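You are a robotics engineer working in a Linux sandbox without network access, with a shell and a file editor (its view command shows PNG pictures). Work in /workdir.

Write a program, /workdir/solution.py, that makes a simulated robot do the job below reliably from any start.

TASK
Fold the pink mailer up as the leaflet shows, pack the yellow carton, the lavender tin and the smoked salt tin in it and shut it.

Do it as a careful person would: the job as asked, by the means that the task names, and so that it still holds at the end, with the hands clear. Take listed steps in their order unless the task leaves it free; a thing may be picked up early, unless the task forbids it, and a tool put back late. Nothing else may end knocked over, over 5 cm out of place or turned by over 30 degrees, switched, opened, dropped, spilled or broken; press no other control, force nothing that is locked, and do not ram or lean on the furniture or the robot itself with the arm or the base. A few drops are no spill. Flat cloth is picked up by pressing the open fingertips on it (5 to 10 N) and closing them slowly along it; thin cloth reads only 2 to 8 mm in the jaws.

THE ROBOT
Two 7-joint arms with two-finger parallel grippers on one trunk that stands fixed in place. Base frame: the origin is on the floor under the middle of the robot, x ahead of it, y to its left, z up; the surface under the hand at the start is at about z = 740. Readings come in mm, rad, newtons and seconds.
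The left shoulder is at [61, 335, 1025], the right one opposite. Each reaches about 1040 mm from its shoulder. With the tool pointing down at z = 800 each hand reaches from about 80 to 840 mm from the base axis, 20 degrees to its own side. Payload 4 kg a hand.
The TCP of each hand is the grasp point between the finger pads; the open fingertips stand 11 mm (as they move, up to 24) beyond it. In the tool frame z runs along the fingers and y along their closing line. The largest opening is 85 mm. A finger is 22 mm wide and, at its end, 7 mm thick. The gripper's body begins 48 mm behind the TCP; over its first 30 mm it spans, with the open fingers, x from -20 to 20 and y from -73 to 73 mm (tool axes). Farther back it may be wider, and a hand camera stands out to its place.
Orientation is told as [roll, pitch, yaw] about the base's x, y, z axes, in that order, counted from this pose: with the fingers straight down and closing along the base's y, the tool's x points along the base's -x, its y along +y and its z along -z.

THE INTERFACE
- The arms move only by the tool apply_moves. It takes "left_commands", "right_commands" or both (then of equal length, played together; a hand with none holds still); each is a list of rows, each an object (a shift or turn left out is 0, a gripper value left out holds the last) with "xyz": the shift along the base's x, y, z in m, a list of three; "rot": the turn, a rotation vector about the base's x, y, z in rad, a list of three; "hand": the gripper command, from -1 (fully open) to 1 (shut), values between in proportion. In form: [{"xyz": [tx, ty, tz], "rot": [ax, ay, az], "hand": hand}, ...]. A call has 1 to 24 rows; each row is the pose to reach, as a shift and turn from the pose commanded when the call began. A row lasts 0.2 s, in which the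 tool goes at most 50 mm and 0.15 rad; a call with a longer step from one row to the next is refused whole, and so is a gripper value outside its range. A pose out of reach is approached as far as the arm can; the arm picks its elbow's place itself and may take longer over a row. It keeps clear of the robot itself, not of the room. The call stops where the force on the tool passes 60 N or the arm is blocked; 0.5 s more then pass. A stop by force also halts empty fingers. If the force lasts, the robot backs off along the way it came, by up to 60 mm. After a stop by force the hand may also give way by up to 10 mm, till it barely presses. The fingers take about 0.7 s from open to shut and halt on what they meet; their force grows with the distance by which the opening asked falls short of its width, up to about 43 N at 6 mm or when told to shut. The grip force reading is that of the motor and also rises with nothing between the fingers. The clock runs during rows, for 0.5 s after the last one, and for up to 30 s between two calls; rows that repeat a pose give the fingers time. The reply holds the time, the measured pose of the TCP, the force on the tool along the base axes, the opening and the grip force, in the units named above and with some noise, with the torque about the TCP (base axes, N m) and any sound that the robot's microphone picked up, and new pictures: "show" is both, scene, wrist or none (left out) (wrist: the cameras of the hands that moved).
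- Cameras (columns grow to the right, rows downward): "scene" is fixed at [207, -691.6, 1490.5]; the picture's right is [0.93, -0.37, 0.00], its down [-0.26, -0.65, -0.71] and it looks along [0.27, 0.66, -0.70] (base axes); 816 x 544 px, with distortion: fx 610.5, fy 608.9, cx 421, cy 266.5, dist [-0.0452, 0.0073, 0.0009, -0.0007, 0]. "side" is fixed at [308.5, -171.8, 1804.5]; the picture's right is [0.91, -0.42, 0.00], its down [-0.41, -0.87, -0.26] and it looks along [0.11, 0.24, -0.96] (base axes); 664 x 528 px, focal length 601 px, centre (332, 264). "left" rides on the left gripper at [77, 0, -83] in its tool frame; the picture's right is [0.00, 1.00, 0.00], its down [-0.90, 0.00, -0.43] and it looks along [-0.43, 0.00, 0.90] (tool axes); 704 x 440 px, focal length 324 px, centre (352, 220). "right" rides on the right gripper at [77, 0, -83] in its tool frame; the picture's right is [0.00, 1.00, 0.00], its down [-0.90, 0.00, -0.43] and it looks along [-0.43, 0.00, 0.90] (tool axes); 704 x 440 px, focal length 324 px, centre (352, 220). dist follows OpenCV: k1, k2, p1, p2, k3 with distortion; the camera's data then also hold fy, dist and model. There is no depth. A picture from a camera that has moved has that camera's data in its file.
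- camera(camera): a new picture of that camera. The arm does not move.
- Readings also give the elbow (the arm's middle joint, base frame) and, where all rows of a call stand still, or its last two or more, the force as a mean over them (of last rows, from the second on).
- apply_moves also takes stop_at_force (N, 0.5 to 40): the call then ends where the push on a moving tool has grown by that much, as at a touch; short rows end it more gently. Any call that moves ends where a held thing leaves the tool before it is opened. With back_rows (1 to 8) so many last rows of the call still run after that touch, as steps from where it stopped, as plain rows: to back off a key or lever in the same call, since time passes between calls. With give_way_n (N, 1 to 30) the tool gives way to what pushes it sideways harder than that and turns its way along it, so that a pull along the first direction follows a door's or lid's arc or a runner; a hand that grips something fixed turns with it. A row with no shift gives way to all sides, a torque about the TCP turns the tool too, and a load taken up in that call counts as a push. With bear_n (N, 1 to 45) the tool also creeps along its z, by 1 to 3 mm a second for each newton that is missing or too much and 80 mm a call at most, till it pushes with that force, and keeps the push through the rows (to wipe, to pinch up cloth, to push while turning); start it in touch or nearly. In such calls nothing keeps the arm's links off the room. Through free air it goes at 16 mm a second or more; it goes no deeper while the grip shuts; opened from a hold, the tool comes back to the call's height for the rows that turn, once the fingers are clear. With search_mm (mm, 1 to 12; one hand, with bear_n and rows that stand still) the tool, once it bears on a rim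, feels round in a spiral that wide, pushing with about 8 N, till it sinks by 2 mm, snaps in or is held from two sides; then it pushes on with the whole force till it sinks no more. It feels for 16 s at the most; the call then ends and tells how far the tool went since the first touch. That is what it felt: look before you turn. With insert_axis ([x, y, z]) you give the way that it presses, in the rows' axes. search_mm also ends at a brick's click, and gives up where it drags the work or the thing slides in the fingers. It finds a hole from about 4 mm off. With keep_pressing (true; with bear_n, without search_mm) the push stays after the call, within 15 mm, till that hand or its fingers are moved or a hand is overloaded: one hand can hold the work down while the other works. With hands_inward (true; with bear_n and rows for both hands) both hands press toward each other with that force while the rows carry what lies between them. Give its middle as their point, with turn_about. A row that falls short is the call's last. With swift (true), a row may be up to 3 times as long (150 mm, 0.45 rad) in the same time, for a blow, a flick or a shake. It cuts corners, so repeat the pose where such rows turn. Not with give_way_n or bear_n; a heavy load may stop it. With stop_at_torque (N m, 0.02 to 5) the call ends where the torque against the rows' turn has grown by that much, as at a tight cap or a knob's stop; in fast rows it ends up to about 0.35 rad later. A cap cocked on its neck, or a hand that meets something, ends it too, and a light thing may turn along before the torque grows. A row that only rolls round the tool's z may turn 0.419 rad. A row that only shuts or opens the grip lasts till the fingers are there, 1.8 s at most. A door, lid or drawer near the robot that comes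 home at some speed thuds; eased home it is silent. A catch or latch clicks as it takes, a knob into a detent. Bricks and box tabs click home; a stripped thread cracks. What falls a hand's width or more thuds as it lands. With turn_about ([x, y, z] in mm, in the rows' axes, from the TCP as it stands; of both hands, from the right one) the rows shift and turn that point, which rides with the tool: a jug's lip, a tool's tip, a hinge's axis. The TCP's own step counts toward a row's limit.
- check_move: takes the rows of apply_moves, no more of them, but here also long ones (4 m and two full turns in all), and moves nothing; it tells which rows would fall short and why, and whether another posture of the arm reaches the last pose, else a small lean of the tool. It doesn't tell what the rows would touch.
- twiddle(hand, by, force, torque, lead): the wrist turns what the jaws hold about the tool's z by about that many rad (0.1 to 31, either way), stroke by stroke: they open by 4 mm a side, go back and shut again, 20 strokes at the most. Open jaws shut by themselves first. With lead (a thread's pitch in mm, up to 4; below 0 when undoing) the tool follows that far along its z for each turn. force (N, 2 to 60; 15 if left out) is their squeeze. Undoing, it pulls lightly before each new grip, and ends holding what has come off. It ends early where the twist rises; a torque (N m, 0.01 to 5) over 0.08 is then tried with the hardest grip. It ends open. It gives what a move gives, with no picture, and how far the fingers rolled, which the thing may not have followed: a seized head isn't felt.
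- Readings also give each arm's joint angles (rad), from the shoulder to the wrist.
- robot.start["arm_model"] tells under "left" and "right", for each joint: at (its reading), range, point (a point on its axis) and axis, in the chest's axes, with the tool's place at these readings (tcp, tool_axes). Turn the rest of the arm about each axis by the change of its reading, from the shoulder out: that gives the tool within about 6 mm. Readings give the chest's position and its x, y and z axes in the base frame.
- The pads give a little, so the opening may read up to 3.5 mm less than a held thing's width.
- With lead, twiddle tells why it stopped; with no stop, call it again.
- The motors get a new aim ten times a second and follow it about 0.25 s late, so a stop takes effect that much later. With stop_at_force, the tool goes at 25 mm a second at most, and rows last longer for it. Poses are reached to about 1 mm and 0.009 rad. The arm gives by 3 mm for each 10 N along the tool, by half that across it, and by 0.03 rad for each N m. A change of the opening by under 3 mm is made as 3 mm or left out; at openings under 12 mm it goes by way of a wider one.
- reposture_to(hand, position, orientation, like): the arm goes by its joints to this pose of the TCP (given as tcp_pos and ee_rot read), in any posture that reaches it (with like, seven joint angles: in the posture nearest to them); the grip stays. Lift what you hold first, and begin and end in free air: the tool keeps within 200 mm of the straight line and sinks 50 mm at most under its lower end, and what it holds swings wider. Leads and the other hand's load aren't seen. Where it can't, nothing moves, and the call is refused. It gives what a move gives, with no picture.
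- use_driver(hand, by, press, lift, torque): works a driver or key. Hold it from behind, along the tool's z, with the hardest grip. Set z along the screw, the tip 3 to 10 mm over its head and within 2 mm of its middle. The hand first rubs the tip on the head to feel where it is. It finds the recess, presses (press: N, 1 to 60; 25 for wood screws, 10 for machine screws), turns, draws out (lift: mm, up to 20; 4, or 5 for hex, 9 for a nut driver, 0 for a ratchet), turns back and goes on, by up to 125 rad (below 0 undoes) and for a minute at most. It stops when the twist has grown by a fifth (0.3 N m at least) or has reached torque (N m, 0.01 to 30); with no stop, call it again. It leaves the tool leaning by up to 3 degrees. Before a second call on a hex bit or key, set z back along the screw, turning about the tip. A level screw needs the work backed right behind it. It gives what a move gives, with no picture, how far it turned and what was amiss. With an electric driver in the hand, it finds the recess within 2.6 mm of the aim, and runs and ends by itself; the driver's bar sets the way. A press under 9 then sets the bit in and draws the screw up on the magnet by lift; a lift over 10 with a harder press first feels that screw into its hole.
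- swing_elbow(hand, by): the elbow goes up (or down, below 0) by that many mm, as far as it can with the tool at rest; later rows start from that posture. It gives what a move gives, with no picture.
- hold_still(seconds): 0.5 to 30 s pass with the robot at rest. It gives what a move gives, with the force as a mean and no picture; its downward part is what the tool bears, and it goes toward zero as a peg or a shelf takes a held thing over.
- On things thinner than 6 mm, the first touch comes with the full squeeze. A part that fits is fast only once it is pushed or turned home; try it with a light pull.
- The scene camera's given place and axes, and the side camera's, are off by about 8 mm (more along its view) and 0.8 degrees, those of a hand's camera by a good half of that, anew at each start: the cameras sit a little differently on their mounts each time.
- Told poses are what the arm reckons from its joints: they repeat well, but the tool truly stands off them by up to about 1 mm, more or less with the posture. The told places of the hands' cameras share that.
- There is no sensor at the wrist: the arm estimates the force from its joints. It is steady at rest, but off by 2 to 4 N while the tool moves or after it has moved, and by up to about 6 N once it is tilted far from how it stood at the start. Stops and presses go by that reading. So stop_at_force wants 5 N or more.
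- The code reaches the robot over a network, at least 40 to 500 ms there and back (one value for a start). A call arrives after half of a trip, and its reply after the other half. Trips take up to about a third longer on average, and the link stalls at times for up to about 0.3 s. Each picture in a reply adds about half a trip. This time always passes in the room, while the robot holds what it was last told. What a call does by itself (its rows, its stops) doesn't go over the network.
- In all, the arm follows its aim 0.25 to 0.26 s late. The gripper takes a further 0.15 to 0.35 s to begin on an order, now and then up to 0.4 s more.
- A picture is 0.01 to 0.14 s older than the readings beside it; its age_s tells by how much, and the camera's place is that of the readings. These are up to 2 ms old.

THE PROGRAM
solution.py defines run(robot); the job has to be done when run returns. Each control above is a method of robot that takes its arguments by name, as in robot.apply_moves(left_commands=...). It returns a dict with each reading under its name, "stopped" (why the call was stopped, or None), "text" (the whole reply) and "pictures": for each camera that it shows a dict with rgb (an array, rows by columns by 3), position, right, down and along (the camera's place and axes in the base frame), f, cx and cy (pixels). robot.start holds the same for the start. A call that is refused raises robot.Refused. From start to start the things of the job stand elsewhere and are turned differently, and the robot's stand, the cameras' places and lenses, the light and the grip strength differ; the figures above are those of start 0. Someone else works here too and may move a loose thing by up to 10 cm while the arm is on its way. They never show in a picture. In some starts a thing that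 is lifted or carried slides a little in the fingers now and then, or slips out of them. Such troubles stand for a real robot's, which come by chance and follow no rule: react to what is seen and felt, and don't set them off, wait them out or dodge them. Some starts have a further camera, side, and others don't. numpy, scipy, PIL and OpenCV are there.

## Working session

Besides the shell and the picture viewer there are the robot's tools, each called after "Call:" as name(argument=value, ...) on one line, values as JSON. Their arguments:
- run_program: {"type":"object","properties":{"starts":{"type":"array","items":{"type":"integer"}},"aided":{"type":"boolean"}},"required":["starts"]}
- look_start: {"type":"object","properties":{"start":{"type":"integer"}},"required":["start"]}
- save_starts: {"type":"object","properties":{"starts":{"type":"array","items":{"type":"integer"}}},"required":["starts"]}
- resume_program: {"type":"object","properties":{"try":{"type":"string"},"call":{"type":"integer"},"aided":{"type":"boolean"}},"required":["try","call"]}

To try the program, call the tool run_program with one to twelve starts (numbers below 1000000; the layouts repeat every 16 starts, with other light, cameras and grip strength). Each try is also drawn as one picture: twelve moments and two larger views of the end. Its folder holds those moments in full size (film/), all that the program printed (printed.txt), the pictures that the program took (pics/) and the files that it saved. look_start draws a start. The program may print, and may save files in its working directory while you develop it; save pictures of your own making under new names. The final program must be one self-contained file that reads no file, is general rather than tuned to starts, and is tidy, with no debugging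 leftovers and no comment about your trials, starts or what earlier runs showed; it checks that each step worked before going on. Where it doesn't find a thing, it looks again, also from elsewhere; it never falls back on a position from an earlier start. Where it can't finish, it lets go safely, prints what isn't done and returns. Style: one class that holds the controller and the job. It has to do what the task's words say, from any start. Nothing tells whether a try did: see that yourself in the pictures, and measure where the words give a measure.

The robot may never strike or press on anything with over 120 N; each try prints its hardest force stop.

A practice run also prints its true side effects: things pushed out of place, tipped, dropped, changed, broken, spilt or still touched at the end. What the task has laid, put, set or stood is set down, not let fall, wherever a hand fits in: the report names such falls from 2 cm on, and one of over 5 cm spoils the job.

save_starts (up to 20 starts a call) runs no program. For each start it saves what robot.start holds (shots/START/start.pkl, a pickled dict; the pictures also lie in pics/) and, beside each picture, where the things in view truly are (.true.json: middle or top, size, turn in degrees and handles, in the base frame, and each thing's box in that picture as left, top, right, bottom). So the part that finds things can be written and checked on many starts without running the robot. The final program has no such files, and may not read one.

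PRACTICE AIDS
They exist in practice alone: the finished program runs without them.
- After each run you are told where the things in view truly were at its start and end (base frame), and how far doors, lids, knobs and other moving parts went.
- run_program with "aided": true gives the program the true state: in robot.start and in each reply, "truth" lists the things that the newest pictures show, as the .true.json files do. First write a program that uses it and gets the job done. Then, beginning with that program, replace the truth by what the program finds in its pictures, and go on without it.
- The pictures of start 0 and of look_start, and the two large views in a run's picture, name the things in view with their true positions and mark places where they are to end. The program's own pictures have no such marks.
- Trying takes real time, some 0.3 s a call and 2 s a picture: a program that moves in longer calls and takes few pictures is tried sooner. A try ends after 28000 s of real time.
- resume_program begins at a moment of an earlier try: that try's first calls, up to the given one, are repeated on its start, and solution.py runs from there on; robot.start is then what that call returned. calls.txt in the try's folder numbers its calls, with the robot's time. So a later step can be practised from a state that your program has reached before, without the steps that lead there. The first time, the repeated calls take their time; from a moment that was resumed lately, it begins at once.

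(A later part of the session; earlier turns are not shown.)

```bash
cd /workdir && cat p3.py
```

```text
    # ---------------------------------------------------------------- finding the things and room to work

    def find_blank(self, views):
        for _ in range(2):
            place = self.rough_place(views, 'blank')
            if place is not None:
                self.model.update(zip(POSE, place))
                self.model['yaw'] = wrap(self.model['yaw'] + 90) - 90
                return True
            views = [self.picture(hand) for hand in SIDES] + self.room_pictures()
        return False

    def take_posture(self, waypoints):
        """Brings both arms to their waypoints with the elbows outward, nearer to the shoulder if need be."""
        waiting = dict(waypoints)
        for nearer in (0.0, 0.0, 0.12, 0.25):
            for hand, (tcp, axes, opening) in list(waiting.items()):
                position = tcp + nearer * (np.array([250, SHOULDER[hand][1], tcp[2]]) - tcp)
                try:
                    self.take(self.robot.reposture_to(
                        hand=hand, position=position.tolist(), like=[-0.4, 0.5, -1.0, 1.45, 0.45, 1.4, 2.5],
                        orientation=Rotation.from_matrix(axes @ TOOL_DOWN).as_euler('xyz').tolist()))
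                except self.robot.Refused:
                    continue
                self.resync()
                del waiting[hand]
        if waiting:
            raise RuntimeError('an arm cannot take its working posture')

    def keep_posture(self):
        """Sets an arm right, high over the table, whose wrist has flipped or whose elbow has swung inward."""
        for hand, s in SIDES.items():
            angles = self.reply[hand + '_joint angles']
            if angles[2] > 0.2 or angles[5] < 0:
                high = self.in_base((400, self.model['y'] - 280 * s, 330), TOOL_DOWN, 30)
                self.go(**{hand: [self.lookout(hand, 250), high]})
                self.take_posture({hand: high})
                self.go(hold=1, **{hand: [self.lookout(hand, 250), self.lookout(hand)]})

    def survey(self):
        """Finds the blank, the tray and the items, and measures how the hand cameras sit on their mounts."""
        room = [self.make_view(name, picture) for name, picture in self.reply.get('pictures', {}).items()]
        seen = self.find_blank(room)
        for x, y in ((450, 200), (450, -100), (550, 50)):
            if seen:
                x, y = (self.model['x'], self.model['y']) + 78 * polar(self.model['yaw'] + 90)
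            over = {hand: self.in_base((x - 40, y - 150 * s, 225), TOOL_DOWN, 30) for hand, s in SIDES.items()}
            self.take_posture(over)
            views = []
            for ways in (over,
                         {hand: self.in_base((x + 20, y - 130 * s, 170), upright((1, 0)), 30)
                          for hand, s in SIDES.items()},
                         {hand: self.in_base((x - 40, y - 170 * s, 130), lean((0, -s), 25, (0, s)), 30)
                          for hand, s in SIDES.items()}):
                self.go(hold=1, **ways)
                views += [self.picture(hand) for hand in SIDES]
            seen = self.find_blank(views)
            if not seen:
                continue
            model = self.match_silhouette(views, self.model, dict(x=6, y=6, yaw=2))[0]
            model = self.match_edges(views, model, {'x': 30, 'y': 30, 'yaw': 10, **MOUNT}, (20, 16, 12, 9, 6, 4, 3, 3))
            if min(self.edge_support([view], model)[1].mean() for view in views) < 0.55:
                continue
            self.model = model
            self.resync()
            self.span = panel_corners(model)[..., 0].min(), panel_corners(model)[..., 0].max()
            self.find_tray(room + views)
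            return
        raise RuntimeError('the flat mailer was not found')

    def find_tray(self, views):
        for y in (None, -150, -350):
            if y:
                self.go(right=self.in_base((480, y, 260), TOOL_DOWN, 30), hold=1)
                views = [self.picture('right')] + self.room_pictures()
            self.tray = self.rough_place(views, 'tray')
            if self.tray is not None:
                for name in ITEMS:
                    place = self.rough_place(views, name, self.tray)
                    self.items[name] = self.tray if place is None else place
                return
        raise RuntimeError('the tray was not found')

    def work_place(self, before, behind, beside):
        """A pose for the mailer, square to the robot, with this much free table before and behind the middle
        of its floor and beside it toward the tray."""
        x = min(max(425, self.span[0] + before), self.span[1] - behind)
        y = 230
        flap = np.array([(u, -v) for u in (-60, 0, 60) for v in np.linspace(0, beside - 15, 12)])
        walls = np.array([(u, -140) for u in range(-120, 230, 20)])
        while self.tray_gap(np.vstack([flap, walls]) + (x, y)) < 15:
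            y += 3
        return dict(x=x, y=y, yaw=-90.0)

    def slide_to(self, goal, grip, **other):
        """Slides the mailer to a pose, round the tray; grip names the hand and gives its waypoint."""
        start, way = self.model, []
        for part in np.linspace(0, 1, 7)[1:]:
            self.model = {**start, **{key: start[key] + part * (goal[key] - start[key]) for key in POSE}}
            if part < 1:
                self.model['x'] -= max(panel_corners(self.model)[..., 0].max() - self.span[1], 0)
                while self.tray_gap(panel_corners(self.model)[..., :2].reshape(-1, 2)) < 25:
                    self.model['y'] += 5
            way.append(grip[1]())
        self.go(step=30, hold=1, **{grip[0]: way}, **{hand: [make()] for hand, make in other.items()})

    # ---------------------------------------------------------------- ways of holding the mailer

    def pinch(self, hand, opening=0.0, y=-54.0, z=27.0):
        """The waypoint with the fingers on both faces of the front wall."""
        s = SIDES[hand]
        return self.at((s * (32 + (z - 27) * 0.4), y, z), lean((s, 0), 22, (-s, 0)), opening)

    def pinch_front(self, hand):
        y = -54 - 33 * polar(self.model['front'])[0]
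        self.go(**{hand: [self.pinch(hand, 50, y - 4, 125), self.pinch(hand, 50, y, 80)]})
        self.go(step=30, hold=3, **{hand: [self.pinch(hand, 50, y), self.pinch(hand)]})
        if not 1 < self.gap(hand) < 6:
            raise RuntimeError('the front wall is not in the fingers')
        self.model['front'] = 90.0

    def free_front(self, hand, rest):
        """Opens the pinch, following the front wall as it springs back to about its rest angle."""
        y = -54 - 27 * polar(rest)[0]
        self.go(step=6, **{hand: [self.pinch(hand, 30, (y - 54) / 2)] + [self.pinch(hand, 50, y)] * 2})
        self.go(**{hand: self.pinch(hand, 50, y, 110)})
        self.model['front'] = rest

    def side_grip(self, hand, opening=0.0, z=25.0, y=-13.0, x=84.5):
        """The waypoint with the fingers astride a double side wall."""
        return self.at((SIDES[hand] * x, y, z), lean((0, -1), 6, (0, -1)), opening)

    def grip_side(self, hand, y=-13.0):
        self.go(**{hand: [self.side_grip(hand, 30, 105, y - 12), self.side_grip(hand, 30, 26, y)]})
        self.go(hold=3, **{hand: self.side_grip(hand, 0, 26, y)})
        if not 6 < self.gap(hand) < 13:
            raise RuntimeError('the %s wall is not in the fingers' % hand)

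    def free_side(self, hand, y=-13.0):
        self.go(**{hand: [self.side_grip(hand, 30, 26, y)] * 3 + [self.side_grip(hand, 30, 105, y - 12)]})

    def slide_back(self):
        """Brings the folded mailer, while its lid stands open, back to its work place if it has been shifted."""
        goal = self.work_place(75, 150, 150)
        astray = max(abs(self.model[key] - goal[key]) / limit for key, limit in zip(POSE, (30, 30, 10)))
        if astray > 1 and len(self.locked) == 2 and self.lid_angle() < 20:
            self.grip_side('left', -25)
            self.slide_to(goal, ('left', lambda: self.side_grip('left', 0, 26, -25)),
                          right=lambda: self.lookout('right', 250))
            self.free_side('left', -25)
            self.inspect()

    def on_flap(self, hand, z):
        """The waypoint with the open fingertips over the flat side flap."""
        s = SIDES[hand]
        return self.touch((s * (190 + max(z, 0) / 12), 0, z), -EZ, lean((s, 0), 30, (-s, 0)), 66)

    def hold_flap(self, hand):
        self.go(**{hand: self.on_flap(hand, 25)})
        self.press(hand, self.on_flap(hand, -13))

    def on_floor(self, hand, z):
        """The waypoint with the open fingertips over the mailer's floor, in front of the standing lid."""
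        y = np.interp(z, (25, 70, 110), (-10, -30, -50))
        return self.touch((17 * SIDES[hand], y, z), -EZ, lean((0, -1), 16, (0, -1)), 56)

    def on_rim(self, z):
        """The waypoint with the left hand's open fingertips over the top of the left wall."""
        return self.at((np.interp(z, (70, 100, 205), (-93, -105, -135)), 0, z), lean((-1, 0), 22, (-1, 0)), 56)

    def hold_rim(self):
        self.go(left=[self.at((-200, -25, 150), lean((-1, 0), 22, (0, 1)), 56),
                      self.at((-190, 0, 130), lean((-1, 0), 22, (-1, 0)), 56), self.on_rim(100), self.on_rim(70)])
        self.press('left', self.on_rim(53))

    def free_rim(self):
        self.go(left=[self.on_rim(70), self.on_rim(100), self.at((-190, 0, 130), lean((-1, 0), 22, (-1, 0)), 30),
                      self.at((-200, -25, 150), lean((-1, 0), 22, (0, 1)), 30)])

    # ---------------------------------------------------------------- front and back wall

    def raise_front(self):
        """One hand holds the floor down; a finger of the other lifts the front wall by its edge, gets
        under it and pushes it over."""
        pusher = 'right' if self.model['yaw'] > -115 else 'left'
        holder, s = OTHER[pusher], SIDES[pusher]
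        holding = turn(EZ, -self.model['yaw']) @ lean((0, s), 30, (-1, 0))

        def hold(y, z):
            return self.touch((-5 * s, y, z), -EZ, holding)

        def finger(out, z):
            return self.touch((30 * s, -65 - out, z), -EZ, lean((s, 0), 12, (0, 1)))

        self.go(**{holder: [self.aim[holder], hold(33, 40)], pusher: [finger(68, 130), finger(68, 110)]})
        self.press(holder, hold(33, BOARD - 12))
        low = BOARD - 12 * np.clip(36 / self.push(holder), 1, 1.7)
        self.confirm(pusher)
        self.go(step=30, **{pusher: finger(68, 11)})
        self.go(step=6, **{holder: hold(28, low), pusher: finger(68, -1)})
        self.go(step=6, hold=1, **{pusher: finger(50, -1)})
        lift = [50 * polar(a) for a in range(5, 46, 5)] + [75 * polar(45), (70, 1), (58, 1)]
        self.go(step=15, **{pusher: [finger(*p) for p in lift]})
        over = (49, 1), (44, 10), (39, 20), (32, 28), (20, 34), (0, 36), (-20, 36), (-30, 34)
        self.go(step=10, hold=1, **{pusher: [finger(*p) for p in over]})
        self.go(step=14, **{pusher: [finger(*p) for p in ((-20, 40), (0, 45), (22, 48))]})
        self.go(**{pusher: finger(40, 130), holder: [hold(33, 30), hold(33, 110)]})
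        self.model['front'] = 75.0

    def lid_edge(self, back):
        """The waypoint with the left finger behind the far edge of the lid, at this angle of the back wall."""
        y, z = 218 * polar(back)
        return self.at((-20, y + 68, z - 23.5), upright((1, 0)))

    def raise_back(self):
        """The right hand takes the front wall, slides the blank to a free place and tips the floor up against
        the back wall, which the left holds down.  The left then gets under the lid and lifts it."""
        self.pinch_front('right')
        self.slide_to(self.work_place(60, 302, 230), ('right', lambda: self.pinch('right')),
                      left=lambda: self.lookout('left'))
        self.confirm('left')

        def hold(z):
            return self.touch((-45, 95, z), -EZ, lean((-1, 0.35), 31, (0, 1)))

        def tipped(angle):
            y, z = 108 * polar(angle)
            return self.at((32, 54 - y, z + 27), lean((1, 0), 22, (-1, 0)))

        behind = self.at((-20, 290, 150), upright((1, 0)))
        if self.model['back'] < 12:
            self.go(left=[self.at((-110, 95, 110), lean((-1, 0.35), 31, (0, 1))), hold(40)])
            self.press('left', hold(-14))
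            self.go(right=[tipped(a) for a in range(7, 78, 7)], hold=2)
            self.go(right=[tipped(a) for a in (70, 60, 50, 42)])
            aside = self.at((-200, 130, 145), lean((-1, 0.35), 31, (0, 1)))
            self.go(left=[self.at((-60, 100, 45), lean((-1, 0.35), 31, (0, 1))), aside], step=40)
            self.go(right=[tipped(a) for a in (35, 25, 15, 8, 3, 0)],
                    left=[aside, aside, self.at((-120, 230, 190), lean((-1, 0), 10, (1, 1))), behind])
        else:
            self.go(left=[self.at((-120, 230, 190), lean((-1, 0), 10, (1, 0))), behind])
        self.go(left=[self.lid_edge(a) for a in (*range(22, 100, 7), 104)], hold=3)
        self.go(left=[self.lid_edge(a) for a in range(95, 54, -10)] + [self.at((-20, 210, 230), upright((1, 0)))])
        self.model['back'] = 38.0
        self.slide_to(self.work_place(75, 190, 268), ('right', lambda: self.pinch('right')),
                      left=lambda: self.lookout('left', 200))
        self.free_front('right', 52.0)

    def on_wall(self, end, x, angle, radius, axes):
        """The waypoint with a fingertip on the outside of the back (end 1) or front (end -1) wall."""
        along, inward = polar(angle) * (end, 1), polar(angle + 90) * (end, 1)
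        return self.touch((x, *((54 * end, 1.5) + radius * along - 1.5 * inward)), (0, *inward), axes)

    def set_back(self):
        """Folds the back wall right over and holds it there, so that it springs back to upright."""
        axes = lean((0, 1), 8, (1, 0))
        rest = self.model['back']
        self.hold_flap('right')
        self.confirm('left')
        y, z = 220 * polar(rest - 4)
        start = [self.at((-190, 70 + y / 2, 200), lean((-1, 0), 10, (1, 0))),
                 self.at((-20, y + 72, max(z + 60, 190)), upright((1, 0)))]
        face = (108, 195), (116, 195), (124, 195), (130, 195), (133, 150), (135, 100), (137, 56)
        self.go(left=start + [self.lid_edge(a) for a in np.linspace(min(rest - 4, 90), 98, 9)]
                + [self.on_wall(1, -10, *f, axes) for f in face])
        self.go(left=self.at((-10, 8, 30), axes))
        self.bear_down('left', [self.at((-10, y, z), axes) for y, z in ((3, 19), (2, 14), (1, 9.5), (2, 5), (4, 1))])
        self.wait(10)
        face = (160, 47), (150, 50), (137, 54), (135, 100), (133, 150), (130, 195), (122, 195), (114, 195), (106, 195)
        self.go(left=[self.on_wall(1, -10, *f, axes) for f in face] + [self.lid_edge(a) for a in range(100, 74, -5)]
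                + [self.at((-200, 135, 180), lean((-1, 0), 20, (1, 0)))])
        self.go(right=self.on_flap('right', 60))
        self.model['back'] = 95.0

    def set_front(self):
        """Folds the front wall right over and holds it there, so that it springs back to upright."""
        axes = lean((0, -1), 8, (-1, 0))
        self.hold_flap('left')
        self.confirm('right')
        way = [self.at(p, axes) for p in ((150, -125, 110), (25, -125, 90), (25, -122, 28), (25, -90, 34))]
        self.go(right=way + [self.on_wall(-1, 25, *f, axes) for f in ((100, 48), (120, 52), (135, 52))], step=30)
        self.go(right=[self.on_wall(-1, 25, *f, axes) for f in ((148, 51), (160, 47), (172, 46))], hold=1)
        self.wait(10)
        face = (160, 47), (150, 50), (135, 52), (120, 52), (100, 50), (90, 48), (80, 48), (70, 48)
        self.go(right=[self.on_wall(-1, 25, *f, axes) for f in face], step=10)
        self.go(right=self.at((40, -95, 110), axes), left=self.on_flap('left', 60))
        self.model['front'] = 92.0

    # ---------------------------------------------------------------- ears and side walls

    def fold_ears(self, hand):
        """The other hand holds the floor; a finger swings each ear of this side well past square."""
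        s, holder = SIDES[hand], OTHER[hand]
        self.go(**{holder: [self.on_floor(holder, z) for z in (110, 70, 25)]})
        self.press(holder, self.on_floor(holder, -9))
        self.confirm(hand)
        square = lean((s, 0), 50, (0, -1))
        self.go(**{hand: self.at((s * 175, -60, 100), square)})
        for end, name in ((-1, hand + ' front ear'), (1, hand + ' back ear')):
            def finger(angle, radius=33.0, z=13.0):
                x, y = radius * polar(angle)
                axes = lean((s, end * np.interp(angle, (-30, 60), (0, -0.25))), 50, (0, -1))
                return self.at((s * (84.5 + x), end * (56 - y), z), axes)

            if self.model[name] >= EAR_FOLDED:
                continue
            way = [self.at((s * 170, -120, 60), square)] if end < 0 else [self.at((s * 165, 0, 25), square)]
            way += [self.at((s * 160, end * 118, 16), square), finger(-76, 60)]
            way += [finger(a, np.interp(a, (-60, -15), (44, 33))) for a in range(-60, 136, 15)]
            self.go(hold=5, **{hand: way})
            way = [finger(a) for a in (115, 95, 75, 55)] + [finger(45, 55, 20), self.at((s * 160, 0, 25), square)]
            self.go(**{hand: way})
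            self.model[name] = 86.0
        self.go(**{hand: self.at((s * 185, -15, 100), lean((s, 0), 40, (0, -1))),
                   holder: [self.on_floor(holder, z) for z in (25, 70, 110)]})

    def lift_flap(self, hand, pivot, tilt):
        """The holding hand tilts the mailer about a line pivot mm to its side, a finger gets under the raised
        side flap and creases it by standing it up once."""
        s, holder = SIDES[hand], OTHER[hand]
        axes = lean((s, 0), 55, (-s, 0))
        level = self.aim[holder]
        yaw = turn(EZ, self.model['yaw'])
        line, roll = yaw @ (-s * pivot, 0, 0) + (self.model['x'], self.model['y'], TABLE), turn(yaw @ EY, -s * tilt)
        tilted = line + roll @ (level[0] - line), roll @ level[1], 0.0
        self.go(hold=1, **{hand: [self.at((s * 245, -10, 70), axes), self.at((s * 240, -10, 14), axes)],
                           holder: [level, tilted]})
        self.go(**{hand: self.at((s * 192, -10, 13), axes)})
        self.go(step=12, **{holder: level})

        def finger(angle, push):
            return self.at(side_point(s, angle, 7, 6, 34) + (-s * push, -12, 0) - 11 * axes[:, 0], axes)

        way = [finger(a, a / 30) for a in (*range(14, 92, 11), 91, 91)] + [finger(a, -2) for a in (78, 64, 50, 36, 24)]
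        way += [self.at((s * 235, -12, 50), axes), self.at((s * 215, -12, 120), lean((s, 0), 35, (-s, 0)), 30)]
        self.go(hold=1, **{hand: way})

    def roll_flap(self, hand):
        """Stands the outer wall up with one open finger and rolls the inner wall over the ears, till the
        fingers squeeze the two walls together."""
        s = SIDES[hand]

        def finger(point, tilt, opening=55.0, offset=6.0):
            axes = turn(EX, 6) @ lean((s, 0), tilt, (0, -1))
            inward = axes[:, 1] * -np.sign(axes[0, 1]) * s
            return self.at(point - inward * (opening / 2 + offset) + (0, -13, 0), axes, opening)

        def squeeze(kink, along, tilt):
            top = min(0.72 * kink, 92)
            point = side_point(s, 90, top, kink - top, along)
            return finger(point, tilt, (91 - s * point[0]) / polar(tilt)[0], 0)

        kink = np.clip(self.model[hand + ' top'] + self.model[hand + ' inner'], 20, 80)
        start = side_point(s, 24, kink / 2, kink / 2, 44)
        self.go(**{hand: [finger(start + (s * 50, 0, 35), 30), finger(start + (s * 30, 0, -12), 30)]})
        self.go(**{hand: [finger(side_point(s, a, kink / 2, kink / 2, 44), 35) for a in range(24, 91, 6)]})
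        self.go(**{hand: [finger(side_point(s, 90, k / 2, k / 2, 44), 39.4 - k / 5)
                          for k in range(30, 91, 10) if k > kink]})
        self.go(hold=1, **{hand: [squeeze(100, 42, 17), squeeze(110, 42, 13), squeeze(120, 42, 9)] + [
            squeeze(k, 24 + k * 0.15, max(0, 56 - k * 0.4)) for k in range(126, 157, 6)]})
        self.go(hold=4, **{hand: [self.side_grip(hand, opening, z, x=min(85, 90.5 - opening / 2))
                                  for opening, z in ((26, 20), (22, 21), (18, 23), (14, 25), (0, 26))]})

    def lock_side(self, hand):
        """The inner finger holds the tabs over their slots and strokes them in; then the shut fingers press
        on the top of the double wall."""
        self.go(hold=3, **{hand: [self.side_grip(hand, 0, 24, x=90)] * 2 + [self.side_grip(hand, 13, 22, x=90)]})
        self.go(step=2, hold=1, **{hand: self.side_grip(hand, 13, 13, x=90)})
        if not self.clicks:
            self.go(step=2, hold=1, **{hand: [self.side_grip(hand, 13, z, x=96) for z in (13, 6)]})
        self.go(**{hand: [self.side_grip(hand, opening, z, x=85)
                          for opening, z in ((13, 13), (24, 13), (24, 15), (24, 74))]})
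        self.go(hold=3, **{hand: self.side_grip(hand, 0, 74, x=83)})
        for z in (57, 53, 49, 45):
            self.go(step=8, hold=2, **{hand: self.side_grip(hand, 0, z, x=82.5)})
            if self.push(hand) > 30:
                break
        self.go(**{hand: [self.side_grip(hand, 0, 74, x=83), self.side_grip(hand, 30, 105, -25, 100)]})

    def fold_side(self, hand):
        """Raises an outer side wall and rolls its inner wall in.  The other hand holds the front wall or,
        once that is done, its own side wall."""
        holder, names = OTHER[hand], [hand + part for part in (' outer', ' top', ' inner')]
        if holder in self.locked:
            self.grip_side(holder)
        else:
            self.pinch_front(holder)
            self.slide_to(self.work_place(75, 150, 268), (holder, lambda: self.pinch(holder)),
                          **{hand: lambda: self.lookout(hand)})
        self.confirm(hand)
        for _ in range(3):
            if self.model[names[0]] > 25:
                break
            self.lift_flap(hand, *((89.5, 7) if holder in self.locked else (213, 8)))
            self.loose |= set(names)
            if not self.look(hand, folds={names[0]: (0, 63)}):
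                raise RuntimeError('the mailer is not where it was')
        else:
            raise RuntimeError('the %s flap does not come up' % hand)
        self.roll_flap(hand)
        self.model.update(dict.fromkeys(names, 54.0))
        self.lock_side(hand)
        if self.clicks:
            self.locked.add(hand)
            self.model.update(dict.fromkeys(names + [hand + ' front ear', hand + ' back ear'], 90.0))
        if holder not in self.locked:
            return self.free_front(holder, 90.0)
        if hand in self.locked:
            self.slide_to(self.work_place(75, 150, 150), (holder, lambda: self.side_grip(holder, 0, 26)),
                          **{hand: lambda: self.lookout(hand)})
        self.free_side(holder)
```

```bash
cd /workdir && cat p4.py
```

```text
    # ---------------------------------------------------------------- packing

    def grasp_axes(self, name):
        """Tool axes for an item: upright across the carton's ends, or leaning so that a tin can go in by the lid."""
        place = self.items[name]
        if 'carton' in name:
            too_far = self.stretch('right', self.in_base((*place[:2], 110), TOOL_DOWN)) - 715
            return lean(SHOULDER['right'][:2] - place[:2], np.clip(too_far / 5.4, 0, 9),
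                        polar(wrap(place[2] - 15, 180) + 105))

        def cost(heading):
            axes = lean(polar(heading), 21, polar(heading))
            reach = self.stretch('right', self.in_base((*place[:2], 16), axes, 62))
            fingers = place[:2] + np.outer((-38, 38), axes[:2, 1])
            room = min(np.linalg.norm(fingers - self.items[other][:2], axis=1).min()
                       for other in ITEMS if other != name)
            return abs(heading - 180) / 10 + max(280 - reach, reach - 705, 0) + 3 * max(42 - room, 0)

        heading = min(range(20, 211, 10), key=cost)
        return lean(polar(heading), 21, polar(heading))

    def spot_item(self, name, hand='right'):
        """Measures an item in a new picture of a hand's camera; False if it doesn't show clearly."""
        view = self.picture(hand)
        rough = self.rough_place([view], name, self.items[name])
        if rough is None:
            return False
        place = self.trace_top(view, name, rough)
        self.items[name] = rough if place is None else place
        return place is not None

    def search_item(self, name):
        """Looks for an item from higher up, round its last place and the tray, and with the room's cameras."""
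        for x, y in (self.items[name][:2], self.tray[:2], (450, 100), (450, -300)):
            self.go(right=self.in_base((np.clip(x, 350, 600), y - 100, 250), lean((0, -1), 25, (0, 1)), 62), hold=1)
            views = [self.picture(hand) for hand in SIDES]
            for looks in (views, views[1:], self.room_pictures()):
                place = self.rough_place(looks, name, np.array([x, y]))
                if place is not None:
                    self.items[name] = place
                    return
        raise RuntimeError('the %s was not found' % name)

    def pick(self, name):
        """Comes down on an item, measuring it again at each height, and grips it.  Gives the height of the
        fingertips over the item's bottom."""
        wide, narrow, held, height = (85, 72, 76, 9) if 'carton' in name else (62, 40, 43, 12)
        z, axes = 110, self.grasp_axes(name)
        for _ in range(10):
            aimed = self.items[name]
            if self.in_mailer(aimed):
                raise RuntimeError('the %s already lies in the mailer' % name)
            self.go(right=self.round_lid(self.in_base((*aimed[:2], z), axes, wide)), hold=1)
            seen = self.spot_item(name)
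            moved = np.linalg.norm(self.items[name][:2] - aimed[:2])
            if seen and z < 50 and moved < 6 and (self.grasp_axes(name)[:, 1] @ axes[:, 1]) ** 2 > 0.97:
                break
            if not seen and moved < 6:
                self.search_item(name)
            z, axes = 42 if seen and moved < 30 else 110, self.grasp_axes(name)
        else:
            raise RuntimeError('the %s cannot be made out' % name)
        axes = self.grasp_axes(name) if 'carton' in name else axes
        (x, y, _), z = self.items[name], max(self.ground(self.items[name]) - TABLE + height, 13)
        self.go(right=self.in_base((x, y, 38), axes, wide))
        self.go(right=self.in_base((x, y, z), axes, wide), step=10, feel=12)
        self.go(right=self.in_base((x, y, z), axes, narrow), hold=3)
        if self.gap('right') < held:
            raise RuntimeError('the %s is not in the fingers' % name)
        self.load = name, self.aim['right']
        height = z - (self.ground(self.items[name]) - TABLE)
        self.go(right=self.in_base((x, y, height + 38), axes, narrow), step=15)
        return height

    def pack(self, name):
        """Sets the carton down along the front wall, or a tin in the free room behind it."""
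        height = self.pick(name)
        carton = 'carton' in name
        second = name == ITEMS[2] and self.to_mailer(self.items[ITEMS[1]])[0] < 0
        x, y, lane, free = (0, -24, -24, 85) if carton else (19 if second else -19, 23, 19, 52)
        axes, grip, gap = lean((0, -1), 0 if carton else 21, (0, -1)), self.aim['right'][2], self.gap('right')

        def spot(x, y, z, opening=grip):
            return self.at((x, y, height + z), axes, opening)

        self.go(right=self.round_lid(spot(185, -24, 38)), step=35)
        self.confirm('left')
        self.go(right=[spot(135, lane, 75), spot(x, lane, 75)], step=35)
        if self.gap('right') < gap - 3:
            raise RuntimeError('the %s slipped out of the fingers' % name)
        self.go(right=[spot(x, y - 2 + 4 * carton, 38), spot(x, y, 14)], step=20)
        self.go(right=spot(x, y, 2.5), step=6, hold=1)
        self.load, self.items[name] = None, np.array([*spot(x, y, 0)[0][:2], self.model['yaw']])
        self.go(right=[spot(x, y, 2.5, free)] * 3 + [spot(x, y, 26, free)], step=25)
        self.go(right=[spot(x, min(y, 0), 80, free), self.at((130, -40, 135), axes, 30)])

    def packed(self, name):
        """Whether an item is seen to lie in the mailer."""
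        if not self.spot_item(name, 'left' if self.to_mailer(self.items[name])[0] < -10 else 'right'):
            self.search_item(name)
        return self.in_mailer(self.items[name])

    def tin_is_aside(self):
        return self.packed(ITEMS[1]) and abs(self.to_mailer(self.items[ITEMS[1]])[0]) > 40

    def push_tin_aside(self):
        """Pushes the first tin toward the nearer side wall, to make room for the second."""
        x, y = self.to_mailer(self.items[ITEMS[1]])
        if abs(x) > 40:
            return
        s, y, axes = np.sign(x), np.clip(y, 0, 25), lean((0, -1), 21, (0, -1))
        start, end = x - 42 * s, 11 * s
        self.go(right=[self.at(p, axes) for p in ((130, -40, 135), (start, 0, 92), (start, y, 38))])
        self.go(right=self.at((start, y, 13), axes), step=10, feel=12)
        self.go(right=self.at((end, y, 13), axes), step=12, hold=1)
        self.go(right=[self.at(p, axes) for p in ((0, y, 38), (10, 0, 92), (130, -40, 135))])

    # ---------------------------------------------------------------- wings, tuck flap and lid

    def by_lid(self, hand, x, before, along, opening):
        """The waypoint, from the side, with the front fingertip this far before the standing lid and along it."""
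        s, tilt = SIDES[hand], turn(EX, self.lid_angle())
        return self.at((0, 54, 62.5) + tilt @ (s * x, opening / 2 - before, along),
                       tilt @ lean((s, 0), 70, (-s, 0)), opening)

    def lid_angle(self):
        """How far the lid leans forward from upright."""
        return self.model['back'] - 90 + self.model['lid']

    def fold_wing(self, hand):
        """Swings a wing round with one open finger and pinches it flat on the lid, so that it springs back
        to square.  The other hand holds its own side wall."""
        def swing(angle):
            x, before = 36 * polar(angle)
            return self.by_lid(hand, 77.5 + x, before, 52, 54)

        s, name = SIDES[hand], hand + ' wing'
        if hand == 'left':
            self.grip_side('right', -25)
        else:
            self.hold_rim()
        self.confirm(hand)
        shutting = [self.by_lid(hand, x, before, 52, opening) for x, before, opening in ((50, 24, 44), (43, 12, 22))]
        self.go(**{hand: [self.by_lid(hand, 175, -27, 85, 54), self.by_lid(hand, 105, -27, 52, 54)]})
        pinched = self.by_lid(hand, 42, 8, 52, 13)
        self.go(hold=2, **{hand: [swing(a) for a in range(-30, 121, 15)] + shutting + [pinched]})
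        if self.model[name] > 60:
            self.wait(3)
        self.go(step=25, **{hand: shutting[::-1] + [swing(a) for a in (120, 105, 90, 75)] + [
            self.by_lid(hand, 130, 25, 65, 54), self.by_lid(hand, 175, 25, 90, 54)]})
        self.model[name] = 89.0
        if hand == 'left':
            self.free_side('right', -25)
        else:
            self.free_rim()

    def fold_tuck(self):
        """The right hand holds the lid by its flat wing; a left finger bends the tuck flap well past square."""
        axes = lean((-1, 0), 10, (-1, 0))

        def finger(angle, radius=36.0):
            z, y = radius * polar(angle)
            return self.at((0, 54 - y, 166.5 + z), axes)

        self.go(right=[self.by_lid('right', 165, 18, 85, 36), self.by_lid('right', 64, 18, 58, 36)],
                left=[self.at((-190, 60, 240), lean((-1, 0), 20, (0.3, 1))), self.at((-150, 85, 250), axes),
                      self.at((-40, 85, 250), axes)])
        self.model['lid'] -= self.lid_angle()
        self.go(right=self.by_lid('right', 64, 0, 58, 0), hold=3)
        if not 1 < self.gap('right') < 9:
            raise RuntimeError('the lid is not in the fingers')
        way = [self.at((0, 85, 240), axes), finger(-45, 44)] + [finger(a) for a in range(-22, 119, 20)]
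        self.go(left=way, step=25, hold=2)
        way = [finger(a) for a in (100, 80, 60, 40)] + [self.at((-20, 20, 225), axes), self.at((-170, 0, 225), axes)]
        self.go(left=way, step=35)
        self.model['tuck'] = 64.0
        self.go(right=[self.by_lid('right', 64, 18, 58, 36)] * 3 + [self.by_lid('right', 175, 18, 85, 54)])

    def shut_lid(self):
        """One finger leads the lid down while the other bends the tuck flap in behind the front wall."""
        def jaws(back, front):
            y, z = front - back
            fingers = unit((0, -z, y))
            return self.at((35, *(back + front) / 2), np.column_stack([-EX, np.cross(fingers, -EX), fingers]),
                           min(np.hypot(y, z), 85))

        def behind(point, opening=85.0):
            return jaws(point, point - (opening, 0))

        self.hold_rim()
        self.confirm('right')
        rest = lid_point(self.lid_angle(), 88) + (12, 0)
        self.go(right=[self.at((150, 20, 225), lean((1, 0), 25, (-1, 0)), 85), behind(np.array([rest[0], 225]))])
        if self.lid_angle() < 66:
            # The lid goes down till the front finger can pass over the end of the tuck flap, onto its face.
            lowest = np.clip(125 - self.model['tuck'], 58, 70)
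            way = [lid_point(a, 88) for a in np.linspace(self.lid_angle(), lowest, 6)]
            self.go(right=[behind(point) for point in [rest] + way], step=25, hold=1)
            self.go(right=behind(way[-1], 37), step=4, hold=2)
            way = [jaws(lid_point(a, 68), lid_point(a, 104, 114, 24)) for a in (52, 58, 64, 70, 76)]
            self.go(right=way[0], step=6, hold=1)
            if self.gap('right') > 46:
                raise RuntimeError('the tuck flap has caught on a finger')
            self.go(right=way[1:], hold=1)
        self.go(right=behind(lid_point(80, 68), 58), hold=2)
        self.go(right=[behind(lid_point(a, 68), 58) for a in (85, 90, 94, 98)], hold=2)
        self.go(right=[behind(lid_point(90, 68) + (0, z), 58) for z in (5, 25, 90)])
        self.model.update(lid=90.0, tuck=90.0)
        self.free_rim()

    # ---------------------------------------------------------------- the job

    def attempt(self, what, action, done, folds=None):
        """Does a step and looks at the result, till done() holds; folds gives the ranges that it may change."""
        for _ in range(4):
            try:
                self.slide_back()
                action()
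            except RuntimeError as error:
                print('%s: %s' % (what, error))
                self.withdraw()
            self.inspect(folds)
            if done():
                return
        raise RuntimeError(what + ' did not work')

    def fold(self, what, action, least, **others):
        """Attempts a step till the folds in least stand at these angles or more."""
        self.attempt(what, action, lambda: all(self.model[name] >= angle for name, angle in least.items()),
                     {**{name: (0, angle + 42) for name, angle in least.items()}, **others})

    def fold_box(self):
        self.fold('raising the front wall', self.raise_front, {'front': 55})
        self.fold('raising the back wall', self.raise_back, {'back': 28}, front=(30, 100))
        for wall, action, least in (('back', self.set_back, 88), ('front', self.set_front, 82)):
            self.fold('setting the %s wall' % wall, action, {wall: least},
                      **{'%s %s ear' % (side, wall): (-63, 0) for side in SIDES})
        for side in ('right', 'left'):
            self.fold('folding the %s ears' % side, lambda: self.fold_ears(side),
                      dict.fromkeys((side + ' front ear', side + ' back ear'), EAR_FOLDED),
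                      front=(70, 105), back=(70, 105))
        for side in ('right', 'left'):
            self.clicks = 0
            self.attempt('folding the %s wall' % side, lambda: self.fold_side(side),
                         lambda: side in self.locked and self.model[side + ' outer'] > 80, {side + ' outer': (20, 97)})
            self.loose -= {name for name in FOLDS if name.startswith(side) and 'wing' not in name}
            self.model.update({side + part: 90.0 for part in (' outer', ' top', ' inner')})
        self.loose.clear()
        self.model.update(front=90.0, back=90.0)

    def pack_box(self):
        for name in ITEMS:
            self.attempt('packing the ' + name, lambda: self.pack(name), lambda: self.packed(name))
            if name == ITEMS[1]:
                self.attempt('making room for the second tin', self.push_tin_aside, self.tin_is_aside)

    def shut_box(self):
        self.fold('folding the left wing', lambda: self.fold_wing('left'), {'left wing': 82}, lid=(-14, 28))
        self.fold('folding the tuck flap', self.fold_tuck, {'tuck': 52}, lid=(-14, 28))
        self.fold('folding the right wing', lambda: self.fold_wing('right'), {'right wing': 82}, lid=(-14, 28))
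        self.fold('shutting the lid', self.shut_lid, {'lid': 84}, lid=(0, 91), tuck=(42, 98))

    def run(self):
        steps = [('finding the things', self.survey), ('folding the mailer', self.fold_box),
                 ('packing it', self.pack_box), ('shutting it', self.shut_box)]
        try:
            while steps:
                steps[0][1]()
                steps.pop(0)
            print('The mailer is folded, packed and shut.')
        except (RuntimeError, self.robot.Refused) as error:
            print('Not done: %s (%s).' % (', '.join(name for name, _ in steps), error))
            self.withdraw()


def run(robot):
    MailerJob(robot).run()
```

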